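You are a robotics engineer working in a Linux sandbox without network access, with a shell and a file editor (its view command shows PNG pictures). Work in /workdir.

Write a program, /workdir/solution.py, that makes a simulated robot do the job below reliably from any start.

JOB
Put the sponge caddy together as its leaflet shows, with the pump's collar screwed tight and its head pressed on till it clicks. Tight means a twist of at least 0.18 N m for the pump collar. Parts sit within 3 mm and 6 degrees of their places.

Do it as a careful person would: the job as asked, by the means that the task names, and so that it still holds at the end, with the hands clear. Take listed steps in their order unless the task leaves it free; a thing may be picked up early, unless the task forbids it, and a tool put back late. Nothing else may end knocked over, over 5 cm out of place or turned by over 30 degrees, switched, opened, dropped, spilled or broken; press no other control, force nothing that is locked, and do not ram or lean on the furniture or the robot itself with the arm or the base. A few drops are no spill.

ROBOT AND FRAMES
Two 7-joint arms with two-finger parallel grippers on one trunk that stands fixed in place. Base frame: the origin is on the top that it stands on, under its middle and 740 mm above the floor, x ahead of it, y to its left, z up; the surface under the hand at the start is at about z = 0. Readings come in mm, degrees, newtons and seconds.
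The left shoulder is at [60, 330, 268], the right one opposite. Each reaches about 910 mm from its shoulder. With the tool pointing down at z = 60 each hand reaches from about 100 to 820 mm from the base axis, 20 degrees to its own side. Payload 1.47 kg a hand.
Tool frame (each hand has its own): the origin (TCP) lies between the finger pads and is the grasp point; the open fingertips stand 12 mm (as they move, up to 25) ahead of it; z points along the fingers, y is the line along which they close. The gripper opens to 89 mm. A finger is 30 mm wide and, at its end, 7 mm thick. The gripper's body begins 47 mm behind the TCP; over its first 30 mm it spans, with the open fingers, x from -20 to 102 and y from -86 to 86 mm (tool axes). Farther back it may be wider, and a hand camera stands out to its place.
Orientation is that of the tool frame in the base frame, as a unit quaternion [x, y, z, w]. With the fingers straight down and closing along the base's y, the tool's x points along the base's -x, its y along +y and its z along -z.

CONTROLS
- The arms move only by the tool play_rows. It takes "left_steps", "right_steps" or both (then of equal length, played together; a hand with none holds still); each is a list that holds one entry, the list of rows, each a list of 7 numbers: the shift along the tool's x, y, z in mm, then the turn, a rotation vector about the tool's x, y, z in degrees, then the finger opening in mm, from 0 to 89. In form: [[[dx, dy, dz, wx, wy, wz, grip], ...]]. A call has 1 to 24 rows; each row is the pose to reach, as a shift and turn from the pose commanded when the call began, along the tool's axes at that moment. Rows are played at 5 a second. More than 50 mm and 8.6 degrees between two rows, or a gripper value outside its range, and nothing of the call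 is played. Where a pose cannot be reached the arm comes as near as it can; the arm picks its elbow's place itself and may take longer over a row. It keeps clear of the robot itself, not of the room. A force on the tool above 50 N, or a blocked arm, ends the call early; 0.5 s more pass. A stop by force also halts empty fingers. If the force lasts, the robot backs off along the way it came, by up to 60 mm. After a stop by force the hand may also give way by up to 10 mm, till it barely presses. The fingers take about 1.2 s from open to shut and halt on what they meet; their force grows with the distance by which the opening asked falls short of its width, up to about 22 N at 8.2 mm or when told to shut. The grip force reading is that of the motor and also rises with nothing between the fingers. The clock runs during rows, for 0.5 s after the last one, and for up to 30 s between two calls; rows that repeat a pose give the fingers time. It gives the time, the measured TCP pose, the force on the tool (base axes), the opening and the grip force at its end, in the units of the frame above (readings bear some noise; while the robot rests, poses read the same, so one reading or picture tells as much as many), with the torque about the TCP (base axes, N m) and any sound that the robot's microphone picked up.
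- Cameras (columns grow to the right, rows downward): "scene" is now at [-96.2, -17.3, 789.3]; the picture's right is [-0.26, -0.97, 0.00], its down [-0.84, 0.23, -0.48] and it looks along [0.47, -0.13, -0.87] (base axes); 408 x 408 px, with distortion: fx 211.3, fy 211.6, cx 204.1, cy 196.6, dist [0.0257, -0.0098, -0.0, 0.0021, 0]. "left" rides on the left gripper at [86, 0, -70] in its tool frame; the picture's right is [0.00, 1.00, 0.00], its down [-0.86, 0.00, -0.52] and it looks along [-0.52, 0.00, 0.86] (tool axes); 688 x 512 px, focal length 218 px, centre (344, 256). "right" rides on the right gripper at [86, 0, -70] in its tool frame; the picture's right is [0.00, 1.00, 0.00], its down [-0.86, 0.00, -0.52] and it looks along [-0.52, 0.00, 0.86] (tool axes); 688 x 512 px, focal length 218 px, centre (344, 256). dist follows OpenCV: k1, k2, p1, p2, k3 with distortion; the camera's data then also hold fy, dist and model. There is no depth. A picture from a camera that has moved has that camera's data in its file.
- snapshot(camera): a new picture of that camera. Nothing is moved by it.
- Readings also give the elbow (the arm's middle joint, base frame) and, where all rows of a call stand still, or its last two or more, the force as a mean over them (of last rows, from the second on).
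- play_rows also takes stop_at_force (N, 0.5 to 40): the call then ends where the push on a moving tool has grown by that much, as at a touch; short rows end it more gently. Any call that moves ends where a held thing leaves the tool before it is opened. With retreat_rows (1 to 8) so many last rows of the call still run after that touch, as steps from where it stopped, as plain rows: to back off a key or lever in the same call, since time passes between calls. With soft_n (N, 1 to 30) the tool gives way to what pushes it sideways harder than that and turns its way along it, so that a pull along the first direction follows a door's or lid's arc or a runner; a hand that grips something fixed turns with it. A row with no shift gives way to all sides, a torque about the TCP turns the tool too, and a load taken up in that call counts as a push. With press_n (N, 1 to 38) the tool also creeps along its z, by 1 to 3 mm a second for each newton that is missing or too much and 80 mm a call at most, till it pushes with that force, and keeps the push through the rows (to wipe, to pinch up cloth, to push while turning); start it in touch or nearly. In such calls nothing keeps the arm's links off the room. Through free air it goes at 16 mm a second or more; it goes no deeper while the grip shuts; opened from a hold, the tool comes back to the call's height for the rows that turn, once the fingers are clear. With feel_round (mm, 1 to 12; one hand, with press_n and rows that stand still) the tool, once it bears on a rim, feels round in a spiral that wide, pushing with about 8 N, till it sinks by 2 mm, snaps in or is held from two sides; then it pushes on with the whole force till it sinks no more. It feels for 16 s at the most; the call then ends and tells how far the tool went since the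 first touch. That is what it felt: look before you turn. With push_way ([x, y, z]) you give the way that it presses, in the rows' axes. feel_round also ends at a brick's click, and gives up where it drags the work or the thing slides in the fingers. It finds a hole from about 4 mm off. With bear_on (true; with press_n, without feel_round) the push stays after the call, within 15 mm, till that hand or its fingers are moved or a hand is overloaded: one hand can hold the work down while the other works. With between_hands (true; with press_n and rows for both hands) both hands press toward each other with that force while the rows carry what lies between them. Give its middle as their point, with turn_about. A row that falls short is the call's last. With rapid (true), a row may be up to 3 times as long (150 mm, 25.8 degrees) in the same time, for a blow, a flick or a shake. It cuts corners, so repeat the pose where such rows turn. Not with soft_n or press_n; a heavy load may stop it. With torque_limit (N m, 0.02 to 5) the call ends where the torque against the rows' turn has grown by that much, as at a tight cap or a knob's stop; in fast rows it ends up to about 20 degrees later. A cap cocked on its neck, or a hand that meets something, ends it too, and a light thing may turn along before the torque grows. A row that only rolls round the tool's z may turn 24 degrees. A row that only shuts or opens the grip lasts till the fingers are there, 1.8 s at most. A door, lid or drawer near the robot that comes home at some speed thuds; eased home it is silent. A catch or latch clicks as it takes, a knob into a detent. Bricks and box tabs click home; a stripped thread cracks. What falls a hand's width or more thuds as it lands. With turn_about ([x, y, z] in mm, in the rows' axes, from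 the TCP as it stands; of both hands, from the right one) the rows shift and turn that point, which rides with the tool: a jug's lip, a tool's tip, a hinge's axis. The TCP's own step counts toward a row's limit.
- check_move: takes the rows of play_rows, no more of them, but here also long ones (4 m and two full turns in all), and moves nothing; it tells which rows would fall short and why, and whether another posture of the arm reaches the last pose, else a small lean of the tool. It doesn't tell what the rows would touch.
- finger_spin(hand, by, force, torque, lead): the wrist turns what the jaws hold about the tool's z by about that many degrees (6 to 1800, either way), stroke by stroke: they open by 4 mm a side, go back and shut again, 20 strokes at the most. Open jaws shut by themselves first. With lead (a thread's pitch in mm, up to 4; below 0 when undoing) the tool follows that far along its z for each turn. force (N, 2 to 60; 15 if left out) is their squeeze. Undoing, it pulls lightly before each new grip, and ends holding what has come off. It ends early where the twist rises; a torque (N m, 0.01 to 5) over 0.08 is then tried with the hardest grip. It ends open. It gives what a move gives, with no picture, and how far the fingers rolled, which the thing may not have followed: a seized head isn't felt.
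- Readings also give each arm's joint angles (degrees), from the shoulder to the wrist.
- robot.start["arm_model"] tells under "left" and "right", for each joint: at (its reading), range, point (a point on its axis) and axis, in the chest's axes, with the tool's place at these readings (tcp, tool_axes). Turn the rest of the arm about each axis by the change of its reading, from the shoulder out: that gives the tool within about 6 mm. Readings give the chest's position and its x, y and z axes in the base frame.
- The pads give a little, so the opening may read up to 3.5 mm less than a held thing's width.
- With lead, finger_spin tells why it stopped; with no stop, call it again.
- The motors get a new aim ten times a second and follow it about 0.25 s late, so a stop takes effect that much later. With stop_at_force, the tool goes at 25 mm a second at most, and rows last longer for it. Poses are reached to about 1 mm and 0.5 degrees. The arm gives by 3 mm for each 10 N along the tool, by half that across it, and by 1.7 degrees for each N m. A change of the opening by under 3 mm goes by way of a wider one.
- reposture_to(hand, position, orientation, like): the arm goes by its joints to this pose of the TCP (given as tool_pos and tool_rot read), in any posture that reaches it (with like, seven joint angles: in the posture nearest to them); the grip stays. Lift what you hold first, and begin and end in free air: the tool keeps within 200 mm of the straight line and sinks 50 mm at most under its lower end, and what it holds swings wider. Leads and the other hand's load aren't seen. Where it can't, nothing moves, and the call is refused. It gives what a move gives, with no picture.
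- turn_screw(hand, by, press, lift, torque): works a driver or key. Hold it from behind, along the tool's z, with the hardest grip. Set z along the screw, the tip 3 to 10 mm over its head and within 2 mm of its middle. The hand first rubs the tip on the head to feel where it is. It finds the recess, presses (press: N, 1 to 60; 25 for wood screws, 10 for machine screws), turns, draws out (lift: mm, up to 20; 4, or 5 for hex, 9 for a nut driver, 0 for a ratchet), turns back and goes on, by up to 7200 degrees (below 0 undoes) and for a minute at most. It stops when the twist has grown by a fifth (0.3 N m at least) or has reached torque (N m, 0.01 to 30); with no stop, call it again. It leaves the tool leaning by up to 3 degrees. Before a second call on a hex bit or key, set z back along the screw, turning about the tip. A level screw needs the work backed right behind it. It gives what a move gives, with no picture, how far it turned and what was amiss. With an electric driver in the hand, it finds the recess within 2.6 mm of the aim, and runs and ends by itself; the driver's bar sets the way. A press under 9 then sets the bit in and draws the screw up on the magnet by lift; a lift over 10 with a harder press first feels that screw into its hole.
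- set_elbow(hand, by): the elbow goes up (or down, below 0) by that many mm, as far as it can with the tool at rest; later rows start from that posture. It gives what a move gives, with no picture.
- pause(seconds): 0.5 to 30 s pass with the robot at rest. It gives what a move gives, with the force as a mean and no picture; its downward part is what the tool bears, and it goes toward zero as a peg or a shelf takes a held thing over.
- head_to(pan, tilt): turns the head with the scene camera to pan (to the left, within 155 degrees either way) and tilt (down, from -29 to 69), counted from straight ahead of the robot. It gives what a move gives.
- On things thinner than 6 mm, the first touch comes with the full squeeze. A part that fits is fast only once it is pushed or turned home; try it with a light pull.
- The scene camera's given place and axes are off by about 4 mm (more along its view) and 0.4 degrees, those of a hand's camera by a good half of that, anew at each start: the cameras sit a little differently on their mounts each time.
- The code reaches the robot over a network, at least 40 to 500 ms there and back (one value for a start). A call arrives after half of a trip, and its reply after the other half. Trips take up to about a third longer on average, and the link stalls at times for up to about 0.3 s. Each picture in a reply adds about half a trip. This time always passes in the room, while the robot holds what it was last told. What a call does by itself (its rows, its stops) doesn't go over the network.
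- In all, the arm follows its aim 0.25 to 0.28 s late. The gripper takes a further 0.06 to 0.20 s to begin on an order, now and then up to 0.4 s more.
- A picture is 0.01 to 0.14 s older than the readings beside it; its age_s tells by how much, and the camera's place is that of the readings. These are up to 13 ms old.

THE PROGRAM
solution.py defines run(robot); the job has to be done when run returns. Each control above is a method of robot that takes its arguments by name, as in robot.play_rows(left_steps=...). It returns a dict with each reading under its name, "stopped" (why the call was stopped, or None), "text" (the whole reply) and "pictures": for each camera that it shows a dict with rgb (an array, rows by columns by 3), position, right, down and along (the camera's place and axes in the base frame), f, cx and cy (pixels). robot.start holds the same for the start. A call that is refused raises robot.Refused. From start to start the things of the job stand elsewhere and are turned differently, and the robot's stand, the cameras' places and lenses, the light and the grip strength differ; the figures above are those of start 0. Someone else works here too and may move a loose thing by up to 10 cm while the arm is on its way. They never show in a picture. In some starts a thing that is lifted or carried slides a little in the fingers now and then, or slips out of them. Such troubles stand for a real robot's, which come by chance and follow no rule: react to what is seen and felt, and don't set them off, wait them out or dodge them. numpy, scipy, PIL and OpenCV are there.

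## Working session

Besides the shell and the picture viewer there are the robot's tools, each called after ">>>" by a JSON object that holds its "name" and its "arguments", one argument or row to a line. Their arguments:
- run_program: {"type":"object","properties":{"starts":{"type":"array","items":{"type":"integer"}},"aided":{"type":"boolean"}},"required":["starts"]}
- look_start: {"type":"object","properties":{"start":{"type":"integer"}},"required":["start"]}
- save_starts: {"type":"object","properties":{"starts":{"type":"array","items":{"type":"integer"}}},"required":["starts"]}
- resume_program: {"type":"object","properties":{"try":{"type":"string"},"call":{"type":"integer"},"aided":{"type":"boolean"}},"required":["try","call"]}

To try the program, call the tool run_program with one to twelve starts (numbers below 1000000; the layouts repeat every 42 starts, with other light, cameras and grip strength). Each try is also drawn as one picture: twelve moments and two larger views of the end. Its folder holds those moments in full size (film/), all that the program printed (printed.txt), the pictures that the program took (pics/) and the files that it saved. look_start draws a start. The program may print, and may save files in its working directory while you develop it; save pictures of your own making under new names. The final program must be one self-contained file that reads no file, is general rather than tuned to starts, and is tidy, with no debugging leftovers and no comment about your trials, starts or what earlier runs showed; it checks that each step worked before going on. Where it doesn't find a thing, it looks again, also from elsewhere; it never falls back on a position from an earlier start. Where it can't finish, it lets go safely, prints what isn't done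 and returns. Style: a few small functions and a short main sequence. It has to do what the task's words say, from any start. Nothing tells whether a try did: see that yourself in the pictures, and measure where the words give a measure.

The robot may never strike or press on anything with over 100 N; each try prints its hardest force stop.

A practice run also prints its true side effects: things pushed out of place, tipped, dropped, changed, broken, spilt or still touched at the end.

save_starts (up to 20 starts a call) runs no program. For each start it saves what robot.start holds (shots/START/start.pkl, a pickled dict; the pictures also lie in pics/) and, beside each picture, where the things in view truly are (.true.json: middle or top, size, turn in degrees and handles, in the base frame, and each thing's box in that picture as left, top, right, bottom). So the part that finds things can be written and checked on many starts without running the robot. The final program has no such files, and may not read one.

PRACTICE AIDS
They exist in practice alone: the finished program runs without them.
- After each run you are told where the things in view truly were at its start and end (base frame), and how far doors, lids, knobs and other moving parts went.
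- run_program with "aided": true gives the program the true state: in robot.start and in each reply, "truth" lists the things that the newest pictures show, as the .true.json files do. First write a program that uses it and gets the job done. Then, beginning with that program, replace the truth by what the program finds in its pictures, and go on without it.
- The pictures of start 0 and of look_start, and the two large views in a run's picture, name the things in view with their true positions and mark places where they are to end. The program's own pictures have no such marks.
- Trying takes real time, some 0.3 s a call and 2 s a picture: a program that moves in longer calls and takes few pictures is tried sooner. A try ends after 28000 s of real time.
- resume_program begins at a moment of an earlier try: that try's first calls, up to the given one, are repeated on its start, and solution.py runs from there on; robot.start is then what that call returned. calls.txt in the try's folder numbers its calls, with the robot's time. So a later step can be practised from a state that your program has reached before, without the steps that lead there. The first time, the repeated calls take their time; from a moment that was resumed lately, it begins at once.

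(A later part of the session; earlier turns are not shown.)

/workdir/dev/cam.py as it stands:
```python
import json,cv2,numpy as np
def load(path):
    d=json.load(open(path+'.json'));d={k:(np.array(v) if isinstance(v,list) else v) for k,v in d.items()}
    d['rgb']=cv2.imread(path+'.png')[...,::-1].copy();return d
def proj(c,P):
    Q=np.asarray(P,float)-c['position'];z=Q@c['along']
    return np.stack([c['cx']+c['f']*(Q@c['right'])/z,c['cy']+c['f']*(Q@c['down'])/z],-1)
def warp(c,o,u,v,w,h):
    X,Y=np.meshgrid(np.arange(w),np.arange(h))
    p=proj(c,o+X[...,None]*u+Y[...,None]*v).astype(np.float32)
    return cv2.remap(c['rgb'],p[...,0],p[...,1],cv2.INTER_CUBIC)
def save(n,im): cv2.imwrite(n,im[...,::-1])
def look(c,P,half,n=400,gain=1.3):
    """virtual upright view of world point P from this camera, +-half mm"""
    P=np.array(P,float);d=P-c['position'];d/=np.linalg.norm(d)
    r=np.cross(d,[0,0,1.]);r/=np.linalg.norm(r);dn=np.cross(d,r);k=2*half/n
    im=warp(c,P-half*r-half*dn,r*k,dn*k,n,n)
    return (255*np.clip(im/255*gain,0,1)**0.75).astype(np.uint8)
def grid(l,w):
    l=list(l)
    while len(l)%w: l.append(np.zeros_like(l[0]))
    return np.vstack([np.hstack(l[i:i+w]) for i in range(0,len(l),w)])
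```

```bash
cd /workdir; cat dev/s7_job.py
```

```text
# ---------------------------------------------------------------- handling the parts

IN_HAND = np.array([1, 0.3, 0.8, 0.3, 1.2, 0.4])  # how a thing can shift in the fingers, along and about the tool's axes
SEATED = np.array([0.8, 1, 1, 0.8, 0.8, 0.6])  # and in its seat
ABOVE = 20 * UP  # from where the hand first looks at a seat's entry
SPARE_AREA = Box((-300, 175), (-320, 335), (-1, 1))  # on the mat: where parts may be set aside


@dataclass
class Seat:
    """Where a thing goes: poses in the frame of its parent, or of the table, and the shifts from which it enters."""
    parent: Thing
    places: np.ndarray
    entries: list
    push: float = 4

    @property
    def origin(self):
        return self.parent.pose if self.parent else np.eye(4)

    def frames(self, shape):
        return np.vstack([shape.twins(self.origin @ place) for place in self.places])

    def nearest(self, thing):
        frames = [thing.shape.twin(self.origin @ place, thing.pose) for place in self.places]
        return min(frames, key=lambda frame: sum(apart(frame, thing.pose)))

    def shifts(self):
        return np.array(self.entries) @ self.origin[:3, :3].T


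@dataclass
class Transfer:
    grip: Grip
    take: Way
    leave: Way

    @property
    def cost(self):
        return self.grip.cost + self.take.cost + self.leave.cost + 0.3 * self.take.arm.parked


def held_grip(arm):
    return Grip(inv(arm.load.pose) @ arm.tool, arm.width + 1, 0, True)


class Fitter(Cell):
    """Picks parts up and puts them in their seats."""

    def loose(self, but=None):
        """The parts that may be set aside."""
        return [thing for thing in self.scene.known([but])
                if thing.pinches and not thing.fitted and thing.name not in (*HOLDERS, "base")]

    def leave_ways(self, planner, arm, grip, thing, seat):
        """Ways to set the thing in the seat with this grip.

        It costs more to see little of the seat's owner, or to leave a thing turned otherwise than the base."""
        frames, shifts = seat.frames(thing.shape), seat.shifts()[::-1]
        cargo = apply(shifted(frames[:, None], [0 * UP, shifts[0] / 2, *shifts]), thing.shape.hull)
        own = bits(self.things["base"].family() + [seat.parent]) if seat.parent else 0
        blockers = merged(planner.terrain.meets(cargo, 2, -1)) & ~own
        ways = planner.grip_ways(arm, grip, frames, [*shifts, shifts[-1] + ABOVE], blockers)
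        for way in ways:
            if seat.parent:
                seen = arm.camera.takes_in(way.tools[-1], apply(seat.origin, seat.parent.shape.hull))
                way.cost += 20 * max(0, 0.3 - seen)
            elif thing.shape.period == 360 and len(frames) > 1:
                way.cost += abs(yaw_of(inv(self.things["base"].pose) @ way.tools[0] @ inv(grip.tool))) / 120
        return sorted(ways, key=lambda way: way.cost)

    def transfer(self, thing, seat):
        """The best way to take the thing to the seat in one grip, if there is any."""
        planner, best = self.planner(thing.family(), self.loose(thing)), None
        for grip in thing.grips:
            if best and best.cost < grip.cost + 1.2:
                break
            for arm in self.arms if grip.firm or not seat.parent else ():
                takes = planner.grip_ways(arm, grip, thing.shape.twins(thing.pose), [40 * UP])
                leaves = takes and self.leave_ways(planner, arm, grip, thing, seat)
                if leaves and not (best and best.cost < Transfer(grip, takes[0], leaves[0]).cost):
                    best = Transfer(grip, takes[0], leaves[0])
        return best

    def free_seats(self, thing, avoid):
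        """Roomy places on the table, away from the points to avoid, for each way in which the thing can stay there."""
        taken = (self.scene.heights(self.scene.known([thing])).ravel() > 0) | ~SPARE_AREA.holds(self.scene.on_mat)
        taken[cells_of(avoid)] = True
        room = CELL * cv2.distanceTransform(np.uint8(~taken).reshape(CELLS), cv2.DIST_L2, 5).ravel()
        room -= norm(thing.shape.size[:2] if thing.shape.period else thing.shape.size[:1]) / 2
        reaches = np.array([norm((FLOOR - arm.chain.shoulder)[:, :2]) for arm in self.arms])
        merit = np.minimum(room, 50) - 0.2 * np.sum(np.abs(reaches - reaches.clip(280, 600)), 0)
        merit -= 0.02 * norm(FLOOR - thing.middle) + 9e3 * (room < 8)
        spots = []
        for _ in range(4):
            spots.append(FLOOR[merit.argmax()])
            merit[norm(FLOOR - spots[-1]) < 60] -= 100
        if thing.name in HOLDERS:
            holder, height = self.things[HOLDERS[thing.name][0]], HOLDERS[thing.name][1]
            yield Seat(holder, [pose(height * UP)], [(holder.shape.high[2] - height + 4) * UP])
        for rest in thing.shape.rests[thing.name in HOLDERS:]:
            yaws = np.arange(0, thing.shape.period or 1 if rest[2, 2] > 0.99 else 360, 30)
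            centred = shifted(rest, -apply(rest, thing.shape.middle)[0] * (1, 1, 0))
            yield Seat(None, (pose(np.array(spots)[:, None], yaws) @ centred).reshape(-1, 4, 4), [8 * UP], 3)

    def advance(self, thing, seat):
        """Takes the thing to its seat, or does one thing that has to come first; tells whether it is there."""
        holder = next((arm for arm in self.arms if arm.load), None)
        if holder and self.setbacks % 3 != 2:
            self.put(holder, holder.load.seat)
        elif holder:
            self.set_down(holder)
        elif (plan := self.transfer(thing, seat)) and not self.worth_relaying(thing, plan):
            self.carry_out(thing, seat, plan)
        else:
            self.set_aside(thing, NOWHERE)
        return thing.fitted

    def worth_relaying(self, thing, plan):
        """Whether the thing is better set down in the open first and gripped anew."""
        if plan.cost < 4 or thing.moves or thing.name in HOLDERS or thing.shape is BASE:
            return False
        relay = self.transfer(thing, next(self.free_seats(thing, NOWHERE)))
        return relay is not None and relay.cost < plan.cost - 1

    def set_aside(self, thing, avoid, depth=0):
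        print("set aside", thing.name)  # dbg
        for seat in self.free_seats(thing, avoid):
            plan = self.transfer(thing, seat)
            if plan:
                return self.carry_out(thing, seat, plan, depth)
        raise Failed(f"no hand can get hold of the {thing.name}")

    def carry_out(self, thing, seat, plan, depth=0):
        print("plan", thing.name, plan.take.arm.name, f"grip {plan.grip.cost:.1f} cost {plan.cost:.1f}", *[(round(np.degrees(np.arccos(-w.tools[0][2, 2].clip(-1, 1)))), w.postures[0].round().astype(int).tolist(), w.blockers) for w in (plan.take, plan.leave)])  # dbg
        cargo = apply(plan.leave.tools[[0, 3]] @ inv(plan.grip.tool), thing.shape.hull).reshape(-1, 3)
        if self.make_room([plan.take, plan.leave], cargo, depth) and self.take(thing, plan):
            self.put(plan.take.arm, seat)

    def make_room(self, ways, cargo=NOWHERE, depth=0):
        """Tells whether the ways are free; if not, sets one thing aside that is in them."""
        blockers = [thing for thing in self.loose() if any(way.blockers & thing.bit for way in ways)]
        if blockers and depth > 2:
            raise Failed(f"the {blockers[0].name} is in the way")
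        if blockers:
            points = np.vstack([cargo, *[apply(way.tools, np.vstack(hand_points(70))).reshape(-1, 3) for way in ways]])
            self.set_aside(blockers[0], points[points[:, 2] < 130], depth + 1)
        return not blockers

    def reach_for(self, thing, way, opening, alone=True):
        """Looks at the thing from just behind the grip and brings the fingers round it; false if it has moved."""
        arm, expected = way.arm, thing.pose
        self.travel(arm, way.postures[2], alone)
        arm.grip(opening)
        if not self.scene.track(thing, [arm.picture()], 1.5 * FLAT):
            raise Missing(thing, "is no longer where it was")
        distance, angle = apart(expected, thing.pose)
        if distance > 4 or angle > 5:
            return False
        goal, behind = thing.pose @ inv(expected) @ way.tools[[0, 2]]
        arm.move(behind, goal @ pose((0, 0, -0.5 * BACK_OFF)), hold=0)
        if not arm.glide(goal, step=5, stop_at_force=5) or apart(arm.tool, goal)[0] > 3:
            arm.move(behind)
            raise Failed(f"the fingers met something at the {thing.name}")
        return True

    def take(self, thing, plan):
        arm = plan.take.arm
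        if not self.reach_for(thing, plan.take, plan.grip.opening):
            return False
        arm.grip(0)
        print("gripped", thing.name, arm.width, arm.force)  # dbg
        if not max(plan.grip.width - 4, 1) < arm.width < plan.grip.width + 3:
            self.withdraw(arm, plan.grip.opening)
            raise Failed(f"the fingers did not get hold of the {thing.name}")
        squared = thing.shape.twin(inv(plan.grip.tool), inv(arm.tool) @ thing.pose)
        askew = inv(arm.tool) @ thing.pose @ inv(squared)
        thing.place(arm.tool @ pose(askew[:3, 3] * (1, 0, 1), rot=rotation(rotvec(askew[:3, :3]) * Y)) @ squared)
        arm.load = thing
        if thing.seat and thing.seat.parent:
            self.back_out(arm, thing.seat)
        return True

    @staticmethod
    def back_out(arm, seat):
        """Draws the held thing out of its seat the way it went in."""
        thing, shifts = arm.load, seat.shifts()
        off = (thing.pose - seat.nearest(thing))[:3, 3]
        along = unit(shifts[-1]) * (off @ unit(shifts[-1]))
        if norm(off - along) < 12:
            arm.move(*shifted(arm.tool, [*shifts[::-1], shifts[0] + ABOVE] - along), step=10)

    @staticmethod
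    def withdraw(arm, opening):
        arm.load = None
        arm.grip(opening)
        arm.move(arm.tool @ pose((0, 0, -BACK_OFF)), step=15)

    def look_at_caddy(self, views, part):
        """Measures the base, and the part if it is one that stands in it."""
        base = self.things["base"]
        if not self.scene.track(base, views, (1, 1, 1, 1, 1, 0.5) * FLAT):
            raise Missing(base, "is no longer where it was")
        if part is not base:
            self.scene.track(part, views, FLAT)

    def line_up(self, arm, seat):
        """Looks at the held thing and its seat; gives the pose of the tool that has the thing in the seat."""
        thing, views = arm.load, [arm.picture()]
        if seat.parent in self.things["base"].family():
            self.look_at_caddy(views, seat.parent)
        elif seat.parent:
            self.scene.track(seat.parent, views, 1.5 * FLAT)
        if not self.scene.track(thing, views, IN_HAND, arm.tool):
            print(f"the {thing.name} is hard to see in the fingers")
        return seat.nearest(thing) @ inv(thing.pose) @ arm.tool

    def insert(self, arm, seat):
        """Brings the held thing from above its entry home, feeling for the way in; tells whether it got there."""
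        shifts, home = seat.shifts(), self.line_up(arm, seat)
        for last, shift in zip([shifts[0] + ABOVE, *shifts], shifts):
            if not arm.glide(shifted(home, last), shifted(home, shift), step=5, stop_at_force=5):
                print("stopped before entry", (arm.tool - home)[:3, 3].round(1), arm.force)  # dbg
                return False
            home = self.line_up(arm, seat)
        outward = unit(shifts[-1])
        arm.glide(shifted(home, shifts[-1]))
        for feel in (2, 3, 0):
            arm.glide(shifted(home, -outward * (0.5 + 0.5 * seat.push)), step=4, stop_at_force=seat.push)
            left = (arm.tool - home)[:3, 3] @ outward
            print("insert", arm.load.name, (arm.tool - home)[:3, 3].round(1), arm.force, bool(arm.stopped), arm.heard)  # dbg
            if left < 1.8 or not feel or not seat.parent:
                return left < 1.8
            arm.play(arm.aim[None], press_n=5, feel_round=feel, push_way=(-outward @ arm.aim[:3, :3]).tolist())
            print("felt", (arm.tool - home)[:3, 3].round(1), arm.force, arm.heard, arm.said)  # dbg
            home = shifted(arm.tool, -outward * ((arm.tool - home)[:3, 3] @ outward))

    def put(self, arm, seat):
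        """Sets the held thing in the seat, lets go and looks at it."""
        thing, grip = arm.load, held_grip(arm)
        thing.seat = seat
        ways = self.leave_ways(self.planner(), arm, grip, thing, seat)
        if not ways:
            raise Failed(f"the {thing.name} cannot be set there with this grip")
        self.travel(arm, ways[0].postures[-1])
        for _ in range(3):
            if self.insert(arm, seat):
                break
            self.back_out(arm, seat)
        else:
            raise Failed(f"the {thing.name} does not go in")
        arm.ease()
        self.withdraw(arm, grip.opening)
        thing.place(seat.nearest(thing))
        thing.moves += 1
        views = [arm.picture()]
        if seat.parent in self.things["base"].family():
            self.inspect(thing, seat, views)
        elif not self.scene.track(thing, views, 1.5 * FLAT):
            raise Missing(thing, "did not stay where it was set down")

    def inspect(self, thing, seat, views):
        """Counts the thing as fitted if the views show it in its seat."""
        self.look_at_caddy(views, seat.parent)
        thing.place(seat.nearest(thing))
        seated = thing.pose
        if not self.scene.track(thing, views, SEATED, pose(thing.middle, rot=seated[:3, :3])):
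            raise Missing(thing, "is not seen in its seat")
        if norm(thing.middle - apply(seated, thing.shape.middle))[0] > 2.5 or apart(seated, thing.pose)[1] > 4.5:
            raise Failed(f"the {thing.name} does not sit right")
        thing.pose, thing.fitted = seated, True
        seat.parent.contents += (thing,)

    def set_down(self, arm):
        """Gets rid of what the hand holds, on the first free seat that it reaches."""
        for seat in self.free_seats(arm.load, NOWHERE):
            if self.leave_ways(self.planner(), arm, held_grip(arm), arm.load, seat):
                return self.put(arm, seat)
        raise Failed(f"there is no place to set the {arm.load.name} down")

    def stand_clear(self):
        """Sets down whatever is held, if need be straight below, and parks both arms."""
        for arm in sorted(self.arms, key=lambda arm: (arm.load is None, arm.parked)):
            for action in (self.set_down, self.lower, self.park):
                try:
                    if arm.load or action == self.park:
                        action(arm)
                except Failed as trouble:
                    print(trouble)

    def lower(self, arm):
        arm.glide(shifted(arm.tool, -arm.tool[2, 3] * UP), step=5, stop_at_force=3)
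        self.withdraw(arm, held_grip(arm).opening)

    def persist(self, action):
        """Repeats an action until it tells that it is done, looking for what has gone missing in between."""
        self.setbacks = 0
        for _ in range(30):
            try:
                for thing in self.things.values():
                    if thing.lost:
                        self.find(thing)
                if action():
                    return
            except Failed as trouble:
                self.setbacks += 1
                if self.setbacks > 7:
                    raise
                print(f"{trouble}; trying again")
        raise Failed("the work does not get on")
```

```bash
cd /workdir; cat dev/rec.py dev/dv.py dev/pr.sh dev/mk.sh dev/ed.py; ls runs | tail -8; ls runs/026* | head
```

```text
# ---- dev recorder
import pickle as _pk
_N=[0];_LOG=[]
_picture=Arm.picture
def _pic(self):
    v=_picture(self);_N[0]+=1;v.number=_N[0]
    _pk.dump(dict(stated=v.stated,opening=v.opening,hand=self.name,focal=v.focal,centre=v.centre,mount=self.camera.mount,shade=self.camera.table_shade,rgb=cv2.imencode('.png',v.rgb)[1]),open(f'v{_N[0]:03d}.pkl','wb'))
    return v
Arm.picture=_pic
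def _state(sc): return dict(poses={t.name:(t.pose,t.fitted) for t in sc.things},errors={a.name:a.camera.error.copy() for a in sc.arms},mat=sc.mat,postures={a.name:(a.posture,a.width) for a in sc.arms},loads={a.name:a.load and a.load.name for a in sc.arms})
def _wrap(name):
    inner=getattr(Scene,name)
    def outer(self,thing,views,*a,**k):
        e=dict(kind=name,thing=thing.name,views=[v.number for v in views],args=a,before=_state(self))
        print(f'[{len(_LOG)}]',end='')
        e['result']=inner(self,thing,views,*a,**k);e['after']=_state(self);_LOG.append(e)
        _pk.dump(e,open(f'e{len(_LOG)-1:03d}.pkl','wb'))
        return e['result']
    setattr(Scene,name,outer)
_wrap('track');_wrap('search')
_route=Planner.route
def _rt(self,arm,goal,cargo):
    try: return _route(self,arm,goal,cargo)
    except Failed:
        _pk.dump(dict(maps={k:v.astype(np.int32) for k,v in self.terrain.maps.items()},axes=self.terrain.axes,margin=self.terrain.margin,idle=self.idle[arm],hand=arm.name,posture=arm.posture,width=arm.width,goal=goal,cargo=cargo),open('route.pkl','wb'))
        print('route',arm.posture.round(),goal.round());raise
Planner.route=_rt
_run=run
def run(robot):
    import builtins,sys
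    lines=[];p=builtins.print
    _run(robot)
    p('\n'*3+'.'*1500)
"""dev: load modules into one namespace + helpers"""
import json,glob,pickle,sys,time,os
for f in sorted(glob.glob('/workdir/dev/s[0-9]_*.py')): exec(compile(open(f).read(),f,'exec'))
np.set_printoptions(precision=2,suppress=True,linewidth=170)
from cam import load,save,grid as mosaic
import tr
_c={}
def cams(s):
    st=tr.start(s)
    return {h:Camera(st['pictures'][h],pose(st[h+'_tool_pos'],rot=Rotation.from_quat(st[h+'_tool_rot']).as_matrix())) for h in('left','right')}
def getview(run,name,cm,opening=89):
    v=View(load(glob.glob(f'/workdir/runs/{run:03d}_*')[0]+'/pics/'+name),cm[name.split('_')[1]],opening);v.name=name;return v
NAMES={'base':'caddy base','pan':'drip pan','grid':'drain grid','divider':'sponge divider','flask':'soap flask','pump':'pump unit','collar':'pump collar','head':'pump head','pot':'brush pot','brush':'knob brush','rail':'rail bow','rail block':'long drilled block','divider block':'slotted block','pump stand':'turned pump stand'}
def shape_of(n): return globals()[n.upper().replace(' ','_')]
def true_poses(s):
    t=tr.truth(s%42);out={}
    for n,m in NAMES.items():
        if m in t:
            x=t[m];f=pose(x['centre'],x['yaw'])@pose(-shape_of(n).middle);f[2,3]=x['foot_top_z'][0];out[n]=f
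    return out
class T_:
    def __init__(s,shape,pose): s.shape,s.pose=shape,pose
def edges_of(sh,f,v,others=()):
    P,W=sh.edges(apply(inv(f),v.eye)[0]);P,W=apply(f,P),W@f[:3,:3].T;ok=v.shows(P,v.cover([T_(*o) for o in others]));return P[ok],W[ok]
def overlay(v,items,centre,half,n=480,others=(),gain=1.2):
    c=v.project(np.array(centre,float))[0];r=half*v.focal/((np.array(centre)-v.eye)@v.frame[:3,2]);k=n/(2*r)
    M=np.array([[k,0,n/2-k*c[0]],[0,k,n/2-k*c[1]]])
    im=cv2.warpAffine(v.rgb,M,(n,n),flags=cv2.INTER_CUBIC);im=(255*np.clip(im/255*gain,0,1)**0.7).astype(np.uint8)
    for sh,f in items:
        P,N=edges_of(sh,f,v,others)
        for p in (v.project(P)-c)*k+n/2: cv2.circle(im,(int(p[0]*8),int(p[1]*8)),8,(255,0,255),-1,cv2.LINE_AA,3)
    return im[::-1,::-1].copy()
def room(s):
    t=tr.truth(s%42);s%=42
    if s==37: return pose((262,-5,0),45)
    tray={0:(205,250),3:(205,250),5:(205,100),27:(305,250),35:(255,250)}.get(s) or t['scrap tray']['centre'][:2]
    return pose((tray[0]+85,tray[1]-395,0))
def run_dir(run,s): return glob.glob(f'/workdir/runs/{run:03d}_start{s}')[0]
def run_start(run,s):
    d=run_dir(run,s);st=tr.start(s if os.path.exists(f'/workdir/shots/{s}') else s%42)
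    return st
def survey_views(run,s,count=8):
    d=run_dir(run,s);cm=cams(s)
    fs=[f[:-4] for f in sorted(glob.glob(d+'/pics/*.png')) if '000_' not in f and 'scene' not in f][:count]
    return cm,[View(load(f),cm[f.split('_')[-1]],89) for f in fs]
class A_:
    def __init__(s,st,name,cam): s.name,s.camera,s.chain,s.load=name,cam,Chain(st,name),None
def offline_scene(run,s):
    cm,views=survey_views(run,s);st=tr.start(s)
    things=make_things();sc=Scene([A_(st,h,cm[h]) for h in cm],list(things.values()),room(s))
    return sc,things,views
def err(th,T):
    f=th.shape.twin(th.pose,T);return np.append((f-T)[:3,3],yaw_of(inv(T)@f)).round(1)

def rdir(run,s=None): return sorted(glob.glob(f'/workdir/runs/{run:03d}_start{"*" if s is None else s}'))[0]
def loadview(d,n,errors):
    r=pickle.load(open(f'{d}/v{n:03d}.pkl','rb'));c=Camera.__new__(Camera);c.mount,c.table_shade,c.error=r['mount'],r['shade'],errors[r['hand']].copy()
    F=r['stated'];v=View(dict(position=F[:3,3],right=F[:3,0],down=F[:3,1],along=F[:3,2],f=r['focal'],cx=r['centre'][0]+.5,cy=r['centre'][1]+.5,rgb=cv2.imdecode(r['rgb'],1)),c,r['opening']);v.hand=r['hand'];v.number=n
    return v
def event(run,k,s=None,when='after'):
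    """-> entry, scene (with state), things, views"""
    d=rdir(run,s);e=pickle.load(open(f'{d}/e{k:03d}.pkl','rb'));st=e[when];s=int(d.split('start')[-1])
    views=[loadview(d,n,st['errors']) for n in e['views']];cm=cams(s%42)
    for v in views: cm[v.hand]=v.camera
    for v in views: v.camera=cm[v.hand]
    for h in cm: cm[h].error=st['errors'][h].copy()
    things=make_things();sc=Scene([A_(tr.start(s%42),h,cm[h]) for h in cm],list(things.values()),st['mat'])
    for n,(p,f) in st['poses'].items():
        if n in things: things[n].pose,things[n].fitted=p,f
    return e,sc,things,views
def show(run,ks,s=None,n=520,half=None,when='after',cols=3,gain=1.2):
    ims=[]
    for k in ks:
        e,sc,th,vs=event(run,k,s,when);t=th[e['thing']]
        im=overlay(vs[-1],[(t.shape,t.pose)],t.middle,half or norm(t.shape.size)*0.62,n,[(o.shape,o.pose) for o in sc.known([t])],gain)
        cv2.putText(im,f"{k} {t.name}",(5,20),0,0.6,(255,255,0),2);ims.append(im)
    while len(ims)%cols: ims.append(ims[0]*0)
    cv2.imwrite('/workdir/dev/a.png',np.vstack([np.hstack(ims[i:i+cols]) for i in range(0,len(ims),cols)])[...,::-1])
cat /workdir/runs/$1_start${2:-*}/printed.txt | grep -v '^$' | grep -v '^\(left_\|right_\|chest\|head \|time_s\|\.\.\.\)' | sed 's/ track//; s/worth /w/; s/score /s/; s/\b0\././g; s/  */ /g; s/-\.\([] ]\)/.\1/g; s/; the commanded pose[^,]*//; s/"[a-z]* joints allow[^]]*\], //; s/stopped in row [0-9]* ([a-z]* hand): //' | cut -c1-${3:-150}
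cd /workdir/dev; cat s[0-9]_*.py $@ > ../solution.py
def sub(f,a,b,n=1):
    f='/workdir/dev/'+f;s=open(f).read(); assert a in s,(f,a); open(f,'w').write(s.replace(a,b,n))
def cut(f,a,b,new):
    """replace from the start of a up to the start of b (or the end)"""
    f='/workdir/dev/'+f;s=open(f).read();i=s.index(a);j=s.index(b,i) if b else len(s);open(f,'w').write(s[:i]+new+s[j:])
022_start4
023_start4
024_start21
024_start9
025_start21
025_start9
026_start21
026_start9
runs/026_start21:
calls.txt
e000.pkl
e001.pkl
e002.pkl
e003.pkl
e004.pkl
e005.pkl
e006.pkl
e007.pkl
```

```bash
cd /workdir; bash dev/pr.sh 026 21 170 | tail -n +18
```

```text
===== pan
set aside pan
plan pan right grip 1.1 cost 3.0 (15, [-6, -18, 0, 172, -13, 39, -22], 0) (15, [76, 17, 0, 132, -24, 38, -54], 0)
[13] pan w0.58 [.61 .55 .52] s0.68 [ .3 -.1 . ] [. . .]
gripped pan 13.9 [.9 .5 .5]
the pan slipped out of the fingers; trying again
the right hand did not get where it should: the held thing left the tool
[14]search pan .63 [[-.0, .0, 1.0], [206.3, -396.7, .1]]
[15] pan w2.00 [.48 .44 .4 ] s0.65 [ .4 -.1 . ] [ . . -.3]
set aside pan
plan pan right grip 1.1 cost 2.9 (15, [-6, -18, 0, 172, -13, 39, -22], 0) (15, [78, 16, 0, 131, -14, 45, -31], 0)
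[16] pan w0.59 [.6 .55 .5 ] s0.66 [ . -.3 . ] [. . -.1]
gripped pan 13.8 [ .4 -.6 .9]
[17] pan w0.17 [.61 .57 .37] s0.52 [-.6 .1 .4] [ .1 .1 -.2]
[18] pan w0.20 [.66 .61 .54] s0.61 [-.2 -.1 .3] [ .2 -.1 . ]
insert pan [ .1 -.9 -.4] [-.6 -.5 .4] True 
[19] pan w0.59 [.59 .52 .48] s0.63 [ .4 -.2 . ] [ . . -.5]
plan pan left grip .6 cost 4.6 (0, [63, 4, 0, 151, 0, 25, -28], 0) (0, [64, 23, 0, 120, 0, 37, 59], 16384)
set aside brush
plan brush left grip .0 cost .7 (0, [74, 16, 0, 124, 0, 40, 25], 0) (0, [40, 15, 0, 126, 0, 39, -5], 0)
[20] brush w1.00 [.55 .49 .45] s0.58 [ .7 .1 . ] [. . .]
the fingers met something at the brush; trying again
plan pan left grip .0 cost 4.3 (0, [63, 5, 0, 151, 0, 24, -28], 0) (0, [64, 24, 0, 120, 0, 36, 59], 16384)
set aside brush
plan brush left grip .0 cost .5 (0, [74, 16, 0, 124, 0, 40, -50], 0) (0, [33, 12, 0, 130, 0, 38, -27], 0)
[21] brush w1.00 [.55 .5 .45] s0.59 [-.3 .2 . ] [. . .]
gripped brush 31.4 [ .4 -.5 .4]
[22] brush w0.78 [.44 .47 .45] s0.56 [ . -1. -.6] [-.1 .3 . ]
[23] brush w0.80 [.57 .53 .33] s0.54 [. .1 . ] [-.1 .5 . ]
insert brush [.7 .5 1.2] [-.8 -.2 .7] True 
[24] brush w1.00 [.5 .34 .41] s0.59 [.3 .3 . ] [ . . .]
plan pan left grip .0 cost 1.7 (0, [63, 5, 0, 151, 0, 24, -28], 0) (0, [64, 24, 0, 120, 0, 36, 59], 0)
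[25] pan w1.00 [.67 .6 .55] s0.63 [. .4 . ] [. . .3]
gripped pan 14.0 [-.2 .2 .1]
[26] base w0.23 [.47 .44 .38] s0.52 [ .2 . . ] [ . . -.1]
[27] pan w0.95 [.53 .56 .39] s0.50 [ .6 -.8 -.6] [-.1 .1 .2]
[28] base w0.00 
[29] pan w0.97 [.65 .43 .54] s0.51 [-.3 .1 .1] [. .1 . ]
[30] base w0.00 
[31] pan w0.95 [.48 .41 .43] s0.45 [.6 .1 .9] [ . -.7 . ]
insert pan [-79.9 7.7 2.5] [-.3 -.6 1.1] True 
felt [-.8 1.4 2.8] [ . -1.1 -.2] {'stopped': None, 'the left tool went since the first touch': [78.7, -6.1, .7]}
insert pan [ .5 -.3 . ] [.1 .2 .4] True 
[32] base w0.98 [.7 .63 .57] s0.57 [ .2 .1 . ] [. . .]
[33] pan w0.70 [.62 .48 .49] s0.62 [-.5 . -.4] [-.3 .3 .1]
===== grid
plan grid right grip .0 cost .9 (0, [-1, -1, 0, 157, 0, 24, 11], 0) (0, [34, -3, 0, 153, 0, 30, 40], 0)
[34] grid w1.00 [.61 .55 .5 ] s0.72 [. . .] [ . . .]
gripped grid 11.8 [ .3 .3 -.4]
[35] base w0.72 [.49 .43 .4 ] s0.67 [-.4 -.5 . ] [. . .1]
[36] grid w0.81 [.43 .59 .55] s0.49 [-.3 .3 -2.1] [.4 .5 . ]
[37] base w0.73 [.5 .41 .38] s0.68 [-.1 . . ] [. . .]
[38] grid w0.78 [.41 .63 .43] s0.59 [1.5 . 3.8] [-.8 1.5 -.5]
insert grid [-.3 .5 30.5] [ .2 .1 -.7] True 
felt [2.2 .2 4. ] [-.3 .8 1.7] {'stopped': 'it sank and bears again, or is held from two sides, 'the right tool went since the first touch': [2.3, -.2, -26.2], 'stopped i
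insert grid [.4 .1 4. ] [ .1 -.6 .5] True 
felt [-3.7 -3.7 3.6] [5.8 2.7 2.1] {'stopped': None, 'the right tool went since the first touch': [-3.7, -3.9, -.1]}
insert grid [. .1 3.3] [.1 .1 .1] True 
[39] base w0.67 [.27 .32 .29] s0.63 [ .3 -2.1 .1] [. . 1.2]
[40] grid w0.78 [.52 .53 .55] s0.51 [-1.3 -.3 2.8] [ .2 -1.4 .4]
[41] base w0.75 [.34 .46 .4 ] s0.69 [-2.1 .2 . ] [. . -1.1]
[42] grid w0.77 [.68 .59 .43] s0.48 [-.2 . .1] [. .2 . ]
insert grid [1.2 .5 .8] [-1.1 .3 .6] True 
[43] base w0.94 [.52 .47 .43] s0.70 [. .2 . ] [. . .]
[44] grid w0.70 [.57 .48 .41] s0.66 [-.4 .4 -.5] [ .1 .6 -.3]
===== divider
plan divider right grip .6 cost 1.2 (2, [-6, 12, 0, 132, -3, 35, -16], 0) (0, [31, -12, 0, 155, 0, 37, 37], 0)
[45] divider w0.81 [.54 .48 .43] s0.69 [ 1. . .] [. . -.3]
gripped divider 4.0 [ .8 -.4 .1]
[46] base w0.92 [.53 .47 .44] s0.61 [ . -.2 . ] [ . . .]
[47] divider w0.55 [.51 .42 .5 ] s0.52 [ .2 . . ] [ .1 .1 . ]
[48] base w0.89 [.52 .46 .43] s0.64 [. -.1 . ] [. . .1]
[49] divider w0.58 [.46 .61 .5 ] s0.66 [3.2 .1 3.8] [-.9 -3.5 .3]
insert divider [ 1.3 -.8 -.2] [ .3 -.2 -.4] True 
[50] base w0.92 [.52 .46 .43] s0.69 [. .2 . ] [. . .]
[51] divider w0.83 [.56 .51 .46] s0.64 [ .4 -.1 .1] [. .2 .4]
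===== flask
plan flask right grip .0 cost .4 (0, [50, 43, 0, 79, 0, 58, -1], 0) (0, [43, 1, 0, 141, 0, 38, 4], 0)
[52] flask w1.00 [.55 .49 .46] s0.64 [-.8 -.1 . ] [. . .]
gripped flask 52.2 [-.4 1. -.1]
[53] base w0.66 [.42 .44 .39] s0.67 [ 1.5 .2 -.1] [ .1 . . ]
[54] flask w0.92 [.5 .47 .42] s0.64 [-.1 .2 -.1] [ .2 -.1 . ]
[55] base w0.47 [.46 .4 .36] s0.62 [-.5 -.2 . ] [. . -.1]
[56] flask w0.92 [.49 .48 .41] s0.61 [-.3 . .2] [ . -.4 . ]
insert flask [-.5 .5 25.2] [-.5 -.5 -.1] True 
felt [-.6 . -.3] [-.3 -.5 .1] {'stopped': 'it sank and bears again, or is held from two sides, 'the right tool went since the first touch': [-.2, -.4, -25.4], 'stopped in
insert flask [-.1 .1 -.3] [ .1 -1. .7] True 
[57] base w0.64 [.45 .4 .38] s0.68 [.2 .1 . ] [. . .]
[58] flask w0.80 [.44 .45 .31] s0.66 [-.1 -.5 -2.7] [ .9 -1.4 . ]
the flask does not sit right; trying again
plan flask right grip .0 cost .6 (2, [43, 0, 0, 143, -2, 35, 20], 0) (0, [43, 1, 0, 141, 0, 38, -72], 0)
[59] flask w0.78 [.5 .45 .42] s0.66 [.2 .3 . ] [. . .]
gripped flask 50.6 [-.4 -.1 -.2]
[60] base w0.69 [.4 .38 .36] s0.66 [-.5 -.1 . ] [ . . -.1]
[61] flask w0.91 [.4 .43 .41] s0.69 [-.9 .5 -1.7] [ .4 -1.6 . ]
[62] base w0.62 [.44 .39 .36] s0.68 [-.1 . . ] [. . .]
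[63] flask w0.89 [.52 .46 .43] s0.68 [ .3 . -.2] [. .1 . ]
insert flask [-.2 .5 24.6] [-.2 -.4 . ] True 
felt [-1.2 . -.8] [-.4 -.6 .5] {'stopped': 'it sank and bears again, or is held from two sides, 'the right tool went since the first touch': [-1.1, -.5, -25.2], 'stopped 
insert flask [ . .1 -.9] [-1.2 .1 1.7] False 
[64] base w0.69 [.43 .37 .35] s0.67 [.1 .2 . ] [. . .]
[65] flask w0.81 [.43 .41 .37] s0.62 [. -.4 -.9] [-.1 -.1 . ]
===== pump
plan pump right grip .0 cost .3 (1, [37, 22, 0, 105, 0, 52, 1], 0) (0, [43, -6, 0, 138, 0, 49, 3], 0)
[66] pump w0.75 [.51 .46 .43] s0.64 [-.4 . . ] [. . .]
gripped pump 16.1 [ .2 -.6 .3]
[67] base w0.78 [.46 .4 .37] s0.72 [-.1 .2 . ] [. . -.1]
[68] flask w0.77 [.33 .26 .27] s0.54 [ .3 .1 . ] [. . .]
[69] pump w0.75 [.52 .46 .4 ] s0.35 [-.2 .1 . ] [ .1 -.6 . ]
the pump is hard to see in the fingers
[70] base w0.72 [.45 .4 .37] s0.70 [. . .] [. . .]
[71] flask w0.75 [.36 .3 .33] s0.50 [ .2 -.4 . ] [. . .]
[72] pump w0.75 [.54 .51 .47] s0.42 [-.2 .2 .5] [ .2 -1. . ]
[73] base w0.66 [.48 .43 .39] s0.71 [ .3 -.1 . ] [. . .1]
[74] flask w0.69 [.4 .34 .31] s0.59 [-.1 -.3 . ] [. . .]
[75] pump w0.58 [.56 .51 .31] s0.37 [-.1 . .4] [ .1 -.6 . ]
the pump is hard to see in the fingers
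insert pump [-1. .3 -.2] [ . -.2 .9] True 
[76] base w0.69 [.44 .39 .35] s0.69 [ . -.1 . ] [. . .1]
[77] flask w0.62 [.32 .26 .24] s0.51 [-.2 . . ] [. . .]
[78] pump w0.75 [.5 .52 .49] s0.71 [-.4 -1.1 4.4] [ 1.6 -1.3 . ]
the pump does not sit right; trying again
plan pump right grip .0 cost .5 (2, [43, -5, 0, 135, 0, 52, 48], 0) (0, [43, -6, 0, 138, 0, 49, 33], 0)
[79] pump w0.66 [.44 .44 .41] s0.63 [ .6 -1. -.1] [ . . .]
gripped pump 16.0 [-.6 .1 .7]
[80] base w0.80 [.51 .45 .42] s0.67 [-.3 -.1 . ] [. . -.1]
[81] flask w0.77 [.34 .3 .27] s0.58 [-.5 . . ] [. . .]
[82] pump w0.70 [.37 .47 .47] s0.50 [.4 .3 .2] [1.4 .4 . ]
[83] base w0.81 [.49 .44 .4 ] s0.72 [ .1 . . ] [. . .]
[84] flask w0.78 [.3 .3 .27] s0.59 [ 1.1 -.6 . ] [. . .]
[85] pump w0.73 [.52 .48 .47] s0.44 [-.1 .1 .1] [. .1 . ]
[86] base w0.80 [.47 .43 .4 ] s0.72 [-.2 . . ] [ . . .]
[87] flask w0.70 [.34 .34 .34] s0.57 [. .2 . ] [. . .]
[88] pump w0.56 [.45 .39 .29] s0.34 [-.1 -.1 .2] [ .1 -.8 . ]
the pump is hard to see in the fingers
insert pump [.1 1.2 4.1] [ . .1 -.3] True 
felt [-.6 .3 4.1] [1.2 .2 3.5] {'stopped': None, 'the right tool went since the first touch': [-1.1, -1.0, .1]}
insert pump [-.9 -.5 4.2] [.9 .5 1.6] True 
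felt [.2 2.2 4. ] [-.6 -1.5 4.7] {'stopped': None, 'the right tool went since the first touch': [.3, 1.8, .0]}
insert pump [.1 .5 3.8] [ .1 -.1 1.3] True 
[89] base w0.80 [.5 .44 .4 ] s0.73 [-.1 -.1 . ] [ . . .]
[90] flask w0.78 [.3 .26 .24] s0.56 [-.3 -.3 . ] [. . .]
[91] pump w0.73 [.48 .45 .41] s0.44 [-.1 .2 .1] [-.3 -.5 . ]
[92] base w0.80 [.48 .42 .39] s0.71 [ .1 . . ] [. . .]
[93] flask w0.78 [.3 .28 .25] s0.53 [-.3 -.2 . ] [. . .]
[94] pump w0.75 [.48 .45 .46] s0.40 [-.2 .1 .1] [. -.2 . ]
the pump is hard to see in the fingers
[95] base w0.81 [.49 .45 .38] s0.71 [. .1 . ] [ . . .2]
[96] flask w0.73 [.34 .35 .32] s0.58 [-4.3 1.8 . ] [. . .]
[97] pump w0.53 [.42 .38 .42] s0.37 [-9.6 -.3 9. ] [.6 6.7 .3]
the pump is hard to see in the fingers
insert pump [-.6 . 31.5] [-.3 -.6 .7] True 
felt [ 2.3 -1.2 4.1] [.7 . 6. ] {'stopped': None, 'the right tool went since the first touch': [.5, -1.2, -.2]}
insert pump [.8 .6 3.9] [ .6 -1.5 1.1] True 
felt [ 2.6 -1.6 3.5] [. 1. 4.7] {'stopped': None, 'the right tool went since the first touch': [1.1, -2.0, .0]}
insert pump [-.3 .4 3.1] [-.2 1.3 .7] True 
[98] base w0.80 [.51 .45 .42] s0.73 [-.1 . . ] [. . .]
[99] flask w0.78 [.2 .36 .33] s0.62 [ 2. -2.1 . ] [. . .]
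[100] pump w0.73 [.47 .47 .44] s0.46 [-3.5 -.4 4.1] [-.7 1.7 . ]
[101] base w0.80 [.5 .45 .41] s0.68 [ .2 -.1 . ] [. . .]
[102] flask w0.83 [.35 .35 .33] s0.58 [.2 .1 . ] [. . .]
[103] pump w0.73 [.52 .42 .42] s0.43 [. .1 .1] [. -.2 . ]
[104] base w0.78 [.5 .45 .41] s0.74 [-.1 -.1 . ] [ . . .]
[105] flask w0.70 [.4 .37 .22] s0.61 [ .1 .4 . ] [. . .]
[106] pump w0.55 [.53 .49 .4 ] s0.39 [-.3 . .2] [ . -.4 . ]
the pump is hard to see in the fingers
insert pump [ .5 . -.8] [. .4 2.6] False 
[107] base w0.80 [.49 .44 .4 ] s0.71 [. -.1 . ] [. . .]
[108] flask w0.69 [.4 .35 .23] s0.57 [ .5 -.1 . ] [. . .]
[109] pump w0.66 [.46 .43 .4 ] s0.62 [-.3 -.2 -.1] [ .1 -.2 . ]
===== collar
plan collar left grip .0 cost 1.7 (0, [48, 50, 35, 86, -33, 54, 5], 0) (0, [53, 9, 0, 121, 0, 50, 2], 0)
[110] collar w1.00 [.61 .56 .5 ] s0.56 [.4 .3 . ] [ . . .]
gripped collar 34.3 [ . -.6 -.4]
[111] base w0.84 [.58 .52 .48] s0.69 [.2 .6 . ] [ . . .]
[112] pump w0.70 [.54 .44 .44] s0.48 [ .9 .4 . ] [. . .]
[113] collar w0.77 [.24 .64 .58] s0.66 [-.1 -.9 -5. ] [-.2 -.2 . ]
[114] base w0.81 [.6 .51 .49] s0.67 [. . .] [ . . .]
[115] pump w0.55 [.58 .51 .48] s0.53 [ .1 . . ] [. . .]
[116] collar w0.78 [.74 .65 .6 ] s0.66 [ .1 .1 -.1] [ . .2 . ]
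[117] base w0.78 [.62 .56 .52] s0.64 [-.1 . . ] [ . . .]
[118] pump w0.36 [.54 .5 .46] s0.49 [ .1 -.2 . ] [. . .]
[119] collar w0.73 [.77 .69 .64] s0.68 [ .1 . -.2] [ . . .]
insert collar [.7 .8 .3] [. .7 1. ] True 
[120] base w0.84 [.59 .52 .48] s0.70 [-.1 .1 . ] [ . . .]
[121] pump w0.47 [.57 .5 .48] s0.49 [ 1. -.2 . ] [. . .]
[122] collar w0.72 [.68 .64 .59] s0.67 [-.1 .3 .6] [-.1 .3 . ]
screw 1.5 left [ 73. 19. . 130. -77. 57. -37.] [ 43. -5. . 138. . 47. 33.] 0
[123] flask w0.67 [.4 .39 .36] s0.44 [.9 .4 . ] [. . .]
[124] collar w0.73 [.48 .42 .4 ] s0.65 [-1.1 . . ] [. . .]
spin {'stopped': None, 'fingers rolled': 300.0, 'strokes': 5} [361.3 -62.1 149.7] [-.01 .03 -.03] 86.5
===== head
plan head left grip .0 cost .5 (0, [74, 35, 0, 104, 0, 42, -105], 0) (0, [52, 6, 0, 118, 0, 56, 46], 0)
 split the left arm refused a move: it found no way there; nothing moved
 split the left arm refused a move: it found no way there; nothing moved
the left arm refused a move: it found no way there; nothing moved; trying again
plan head left grip .0 cost 1.0 (0, [74, 35, 0, 104, 0, 42, -105], 0) (0, [52, 6, 0, 118, 0, 56, 46], 0)
[125] head w1.00 [.57 .51 .47] s0.63 [-.2 . . ] [. . -.4]
gripped head 26.6 [.2 .5 .9]
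[126] base w0.80 [.34 .54 .5 ] s0.74 [-1. -2.3 . ] [. .1 .7]
[127] pump w0.56 [.45 .46 .42] s0.48 [-.4 .9 . ] [ .1 . . ]
[128] head w0.77 [.48 .49 .46] s0.51 [-1.9 -.9 -.1] [.1 5.4 .7]
[129] base w0.77 [.6 .54 .49] s0.74 [-.1 -.2 . ] [ . . -.1]
[130] pump w0.42 [.36 .34 .31] s0.34 [ . -.2 . ] [ . . .]
[131] head w0.78 [.54 .45 .48] s0.53 [.3 .1 . ] [. -.3 . ]
insert head [ 1.7 -3. -.3] [-1.5 2. 18. ] False snap
[132] base w0.80 [.61 .54 .49] s0.72 [ .3 . . ] [ . . .]
[133] pump w0.20 [.33 .23 .22] s0.36 [-.2 -.5 . ] [ . . .]
[134] head w1.00 [.66 .58 .54] s0.68 [-.1 .6 -.2] [-.1 .1 .2]
===== pot
plan pot left grip .0 cost .4 (0, [41, 6, 0, 144, 0, 30, -6], 0) (0, [63, 39, 0, 90, 0, 51, -17], 0)
[135] pot w1.00 [.63 .57 .53] s0.67 [-.5 .4 . ] [. . .]
gripped pot 50.1 [ .6 -.9 .7]
[136] base w0.45 [.6 .54 .5 ] s0.71 [. .1 . ] [. . .1]
[137] pot w0.80 [.6 .56 .52] s0.73 [. . .3] [. -.5 . ]
[138] base w0.38 [.6 .37 .4 ] s0.64 [. . .] [. . .1]
[139] pot w0.81 [.61 .52 .49] s0.64 [ .3 . -.1] [.1 .1 . ]
insert pot [-.2 -.2 24. ] [-.2 .2 -.7] True 
felt [-2.8 1. .4] [ .2 -.5 1. ] {'stopped': 'it sank and bears again, or is held from two sides, 'the left tool went since the first touch': [-2.9, 1.3, .0], 'stopped in 
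insert pot [-.2 -.5 .4] [-.4 . .8] True 
[140] base w0.53 [.35 .57 .52] s0.76 [-1.5 1.2 . ] [. . -.9]
[141] pot w0.83 [.64 .51 .43] s0.73 [ .1 -.1 . ] [ .1 -.2 . ]
===== brush
plan brush left grip .0 cost .3 (0, [33, 12, 0, 130, 0, 38, 3], 0) (0, [63, 37, 0, 90, 0, 54, 0], 0)
[142] brush w1.00 [.6 .54 .49] s0.58 [-.5 .7 . ] [. . .]
gripped brush 31.5 [ . -1. 1.4]
[143] base w0.59 [.62 .54 .5 ] s0.74 [ .1 .1 . ] [. . -.1]
[144] pot w0.53 [.62 .57 .52] s0.58 [ . -.4 . ] [ . . .]
[145] brush w0.80 [.46 .48 .45] s0.59 [-1.3 -.3 -1.3] [ .3 1.8 . ]
[146] base w0.45 [.6 .47 .5 ] s0.68 [. -.1 . ] [ . . .]
[147] pot w0.50 [.61 .37 .5 ] s0.49 [.4 . . ] [ . . .]
[148] brush w0.77 [.49 .44 .41] s0.56 [.4 . .1] [. -.3 . ]
insert brush [-.8 .4 2.6] [-.3 . .3] True 
felt [-1.4 -2.3 2. ] [1. 1.4 2.2] {'stopped': None, 'the left tool went since the first touch': [-1.7, -1.5, -.3]}
insert brush [.1 .2 2. ] [-.4 .7 1.7] True 
felt [-1.5 3.6 2. ] [-1. -1. 3.8] {'stopped': None, 'the left tool went since the first touch': [-1.7, 3.6, -.1]}
insert brush [.7 .1 1.7] [.3 .6 .9] True 
[149] base w0.70 [.62 .56 .52] s0.80 [. . .] [. . .]
[150] pot w0.50 [.45 .46 .43] s0.46 [-1. . .] [ . . .]
[151] brush w0.48 [.65 .59 .42] s0.65 [ .1 -.7 .3] [-.1 -.2 . ]
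===== rail
plan rail right grip .0 cost 1.1 (29, [13, 27, 0, 93, 12, 87, -69], 0) (30, [21, 10, 0, 117, 13, 80, -68], 0)
[152] rail w0.75 [.49 .43 .4 ] s0.58 [-.3 -.3 . ] [. . -.2]
gripped rail 14.1 [.1 . .3]
[153] base w0.59 [.45 .41 .27] s0.67 [-.2 -1.1 . ] [ . . .2]
[154] rail w0.69 [.51 .46 .31] s0.43 [ .1 .2 -.1] [-.2 -.3 . ]
[155] base w0.47 [.49 .41 .37] s0.72 [-.2 . . ] [ . . .]
[156] rail w0.69 [.53 .33 .3 ] s0.44 [. . .2] [. .1 . ]
insert rail [.4 .4 .1] [ .1 -.8 1.2] True 
[157] base w0.58 [.48 .42 .39] s0.67 [ . -.2 . ] [ . . -.1]
[158] rail w0.78 [.28 .45 .29] s0.57 [-.2 -2.7 .2] [ 2.9 -.2 -.2]
the rail does not sit right; trying again
plan rail right grip .0 cost 1.2 (27, [22, 6, 0, 121, 13, 77, 113], 0) (30, [21, 10, 0, 118, 13, 80, 111], 0)
[159] rail w0.78 [.5 .45 .42] s0.44 [.1 .2 . ] [. . .1]
gripped rail 13.6 [.6 .3 . ]
[160] base w0.56 [.46 .42 .38] s0.65 [ .2 .1 . ] [. . -.2]
[161] rail w0.69 [.48 .29 .32] s0.43 [.5 .1 .3] [. . .1]
[162] base w0.47 [.46 .38 .38] s0.66 [.1 . . ] [. . -.1]
[163] rail w0.70 [.48 .35 .29] s0.37 [-.4 -.2 .1] [ .1 .1 -.1]
the rail is hard to see in the fingers
insert rail [. -.4 .5] [-.2 -.6 .6] True 
[164] base w0.64 [.48 .43 .4 ] s0.69 [. . .] [. . .]
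[165] rail w0.77 [.27 .34 .27] s0.45 [ .3 -5.9 -1.7] [ 1.6 3.2 -1.6]
the rail does not sit right; trying again
plan rail right grip .0 cost 1.2 (29, [20, 6, 0, 123, 16, 76, -70], 0) (30, [21, 10, 0, 118, 13, 80, -68], 0)
[166] rail w0.78 [.32 .23 .19] s0.40 [ .5 -.4 . ] [. . -.4]
the rail is no longer where it was; trying again
[167]search rail .31 [[.1, -1.0, .0], [317.0, 260.1, 4.1]]
[168]search rail .31 [[-.1, -1.0, .0], [320.4, 259.5, 4.2]]
the rail was not found; trying again
[169]search rail .34 [[1.0, .0, .0], [436.3, -299.8, 4.2]]
[170]search rail .31 [[.0, -1.0, .0], [317.7, 263.2, 4.2]]
the rail was not found; trying again
[171]search rail .38 [[.0, -1.0, .0], [319.8, 262.2, 4.2]]
[172]search rail .33 [[.1, -1.0, .0], [312.8, 264.9, 4.1]]
the rail was not found; trying again
[173]search rail .29 [[.2, -1.0, .0], [299.8, 248.5, 4.2]]
[174]search rail .29 [[-.0, -1.0, .0], [318.3, 262.4, 4.2]]
the rail was not found; trying again
[175]search rail .33 [[-.1, -1.0, .0], [321.2, 251.1, 4.1]]
[176]search rail .29 [[-.1, -1.0, .0], [322.0, 259.7, 4.2]]
NOT DONE the rail was not found
```

```bash
cd /workdir/runs/026_start21; ls | grep -v '^[ev][0-9]' ; ls pics | wc -l; wc -l calls.txt; tail -2 calls.txt | cut -c1-200; cut -d' ' -f1-6 calls.txt | head -5; awk '{print $4}' calls.txt | cut -d'(' -f1| sort | uniq -c | sort -rn | head; ls -l --time-style=full-iso e000.pkl e013.pkl e100.pkl e166.pkl e176.pkl v001.pkl| cut -c24-
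```

```text
calls.txt
film
film.png
pics
printed.txt
solution.py
304
577 calls.txt
576 1330.5 s reposture_to
577 1331.9 s play_rows
1 5.5 s reposture_to
2 6.9 s play_rows
3 11.7 s reposture_to
4 13.1 s play_rows
5 13.4 s snapshot
    343 play_rows
    149 snapshot
     84 reposture_to
      1 finger_spin
t   1660 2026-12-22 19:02:27.457133248 +0000 e000.pkl
t   4176 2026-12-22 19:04:57.100833689 +0000 e013.pkl
t   4338 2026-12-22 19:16:01.682083530 +0000 e100.pkl
t   4176 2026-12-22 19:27:18.306459639 +0000 e166.pkl
t   4226 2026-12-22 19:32:12.199791928 +0000 e176.pkl
t 473126 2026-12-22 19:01:56.173603640 +0000 v001.pkl
```

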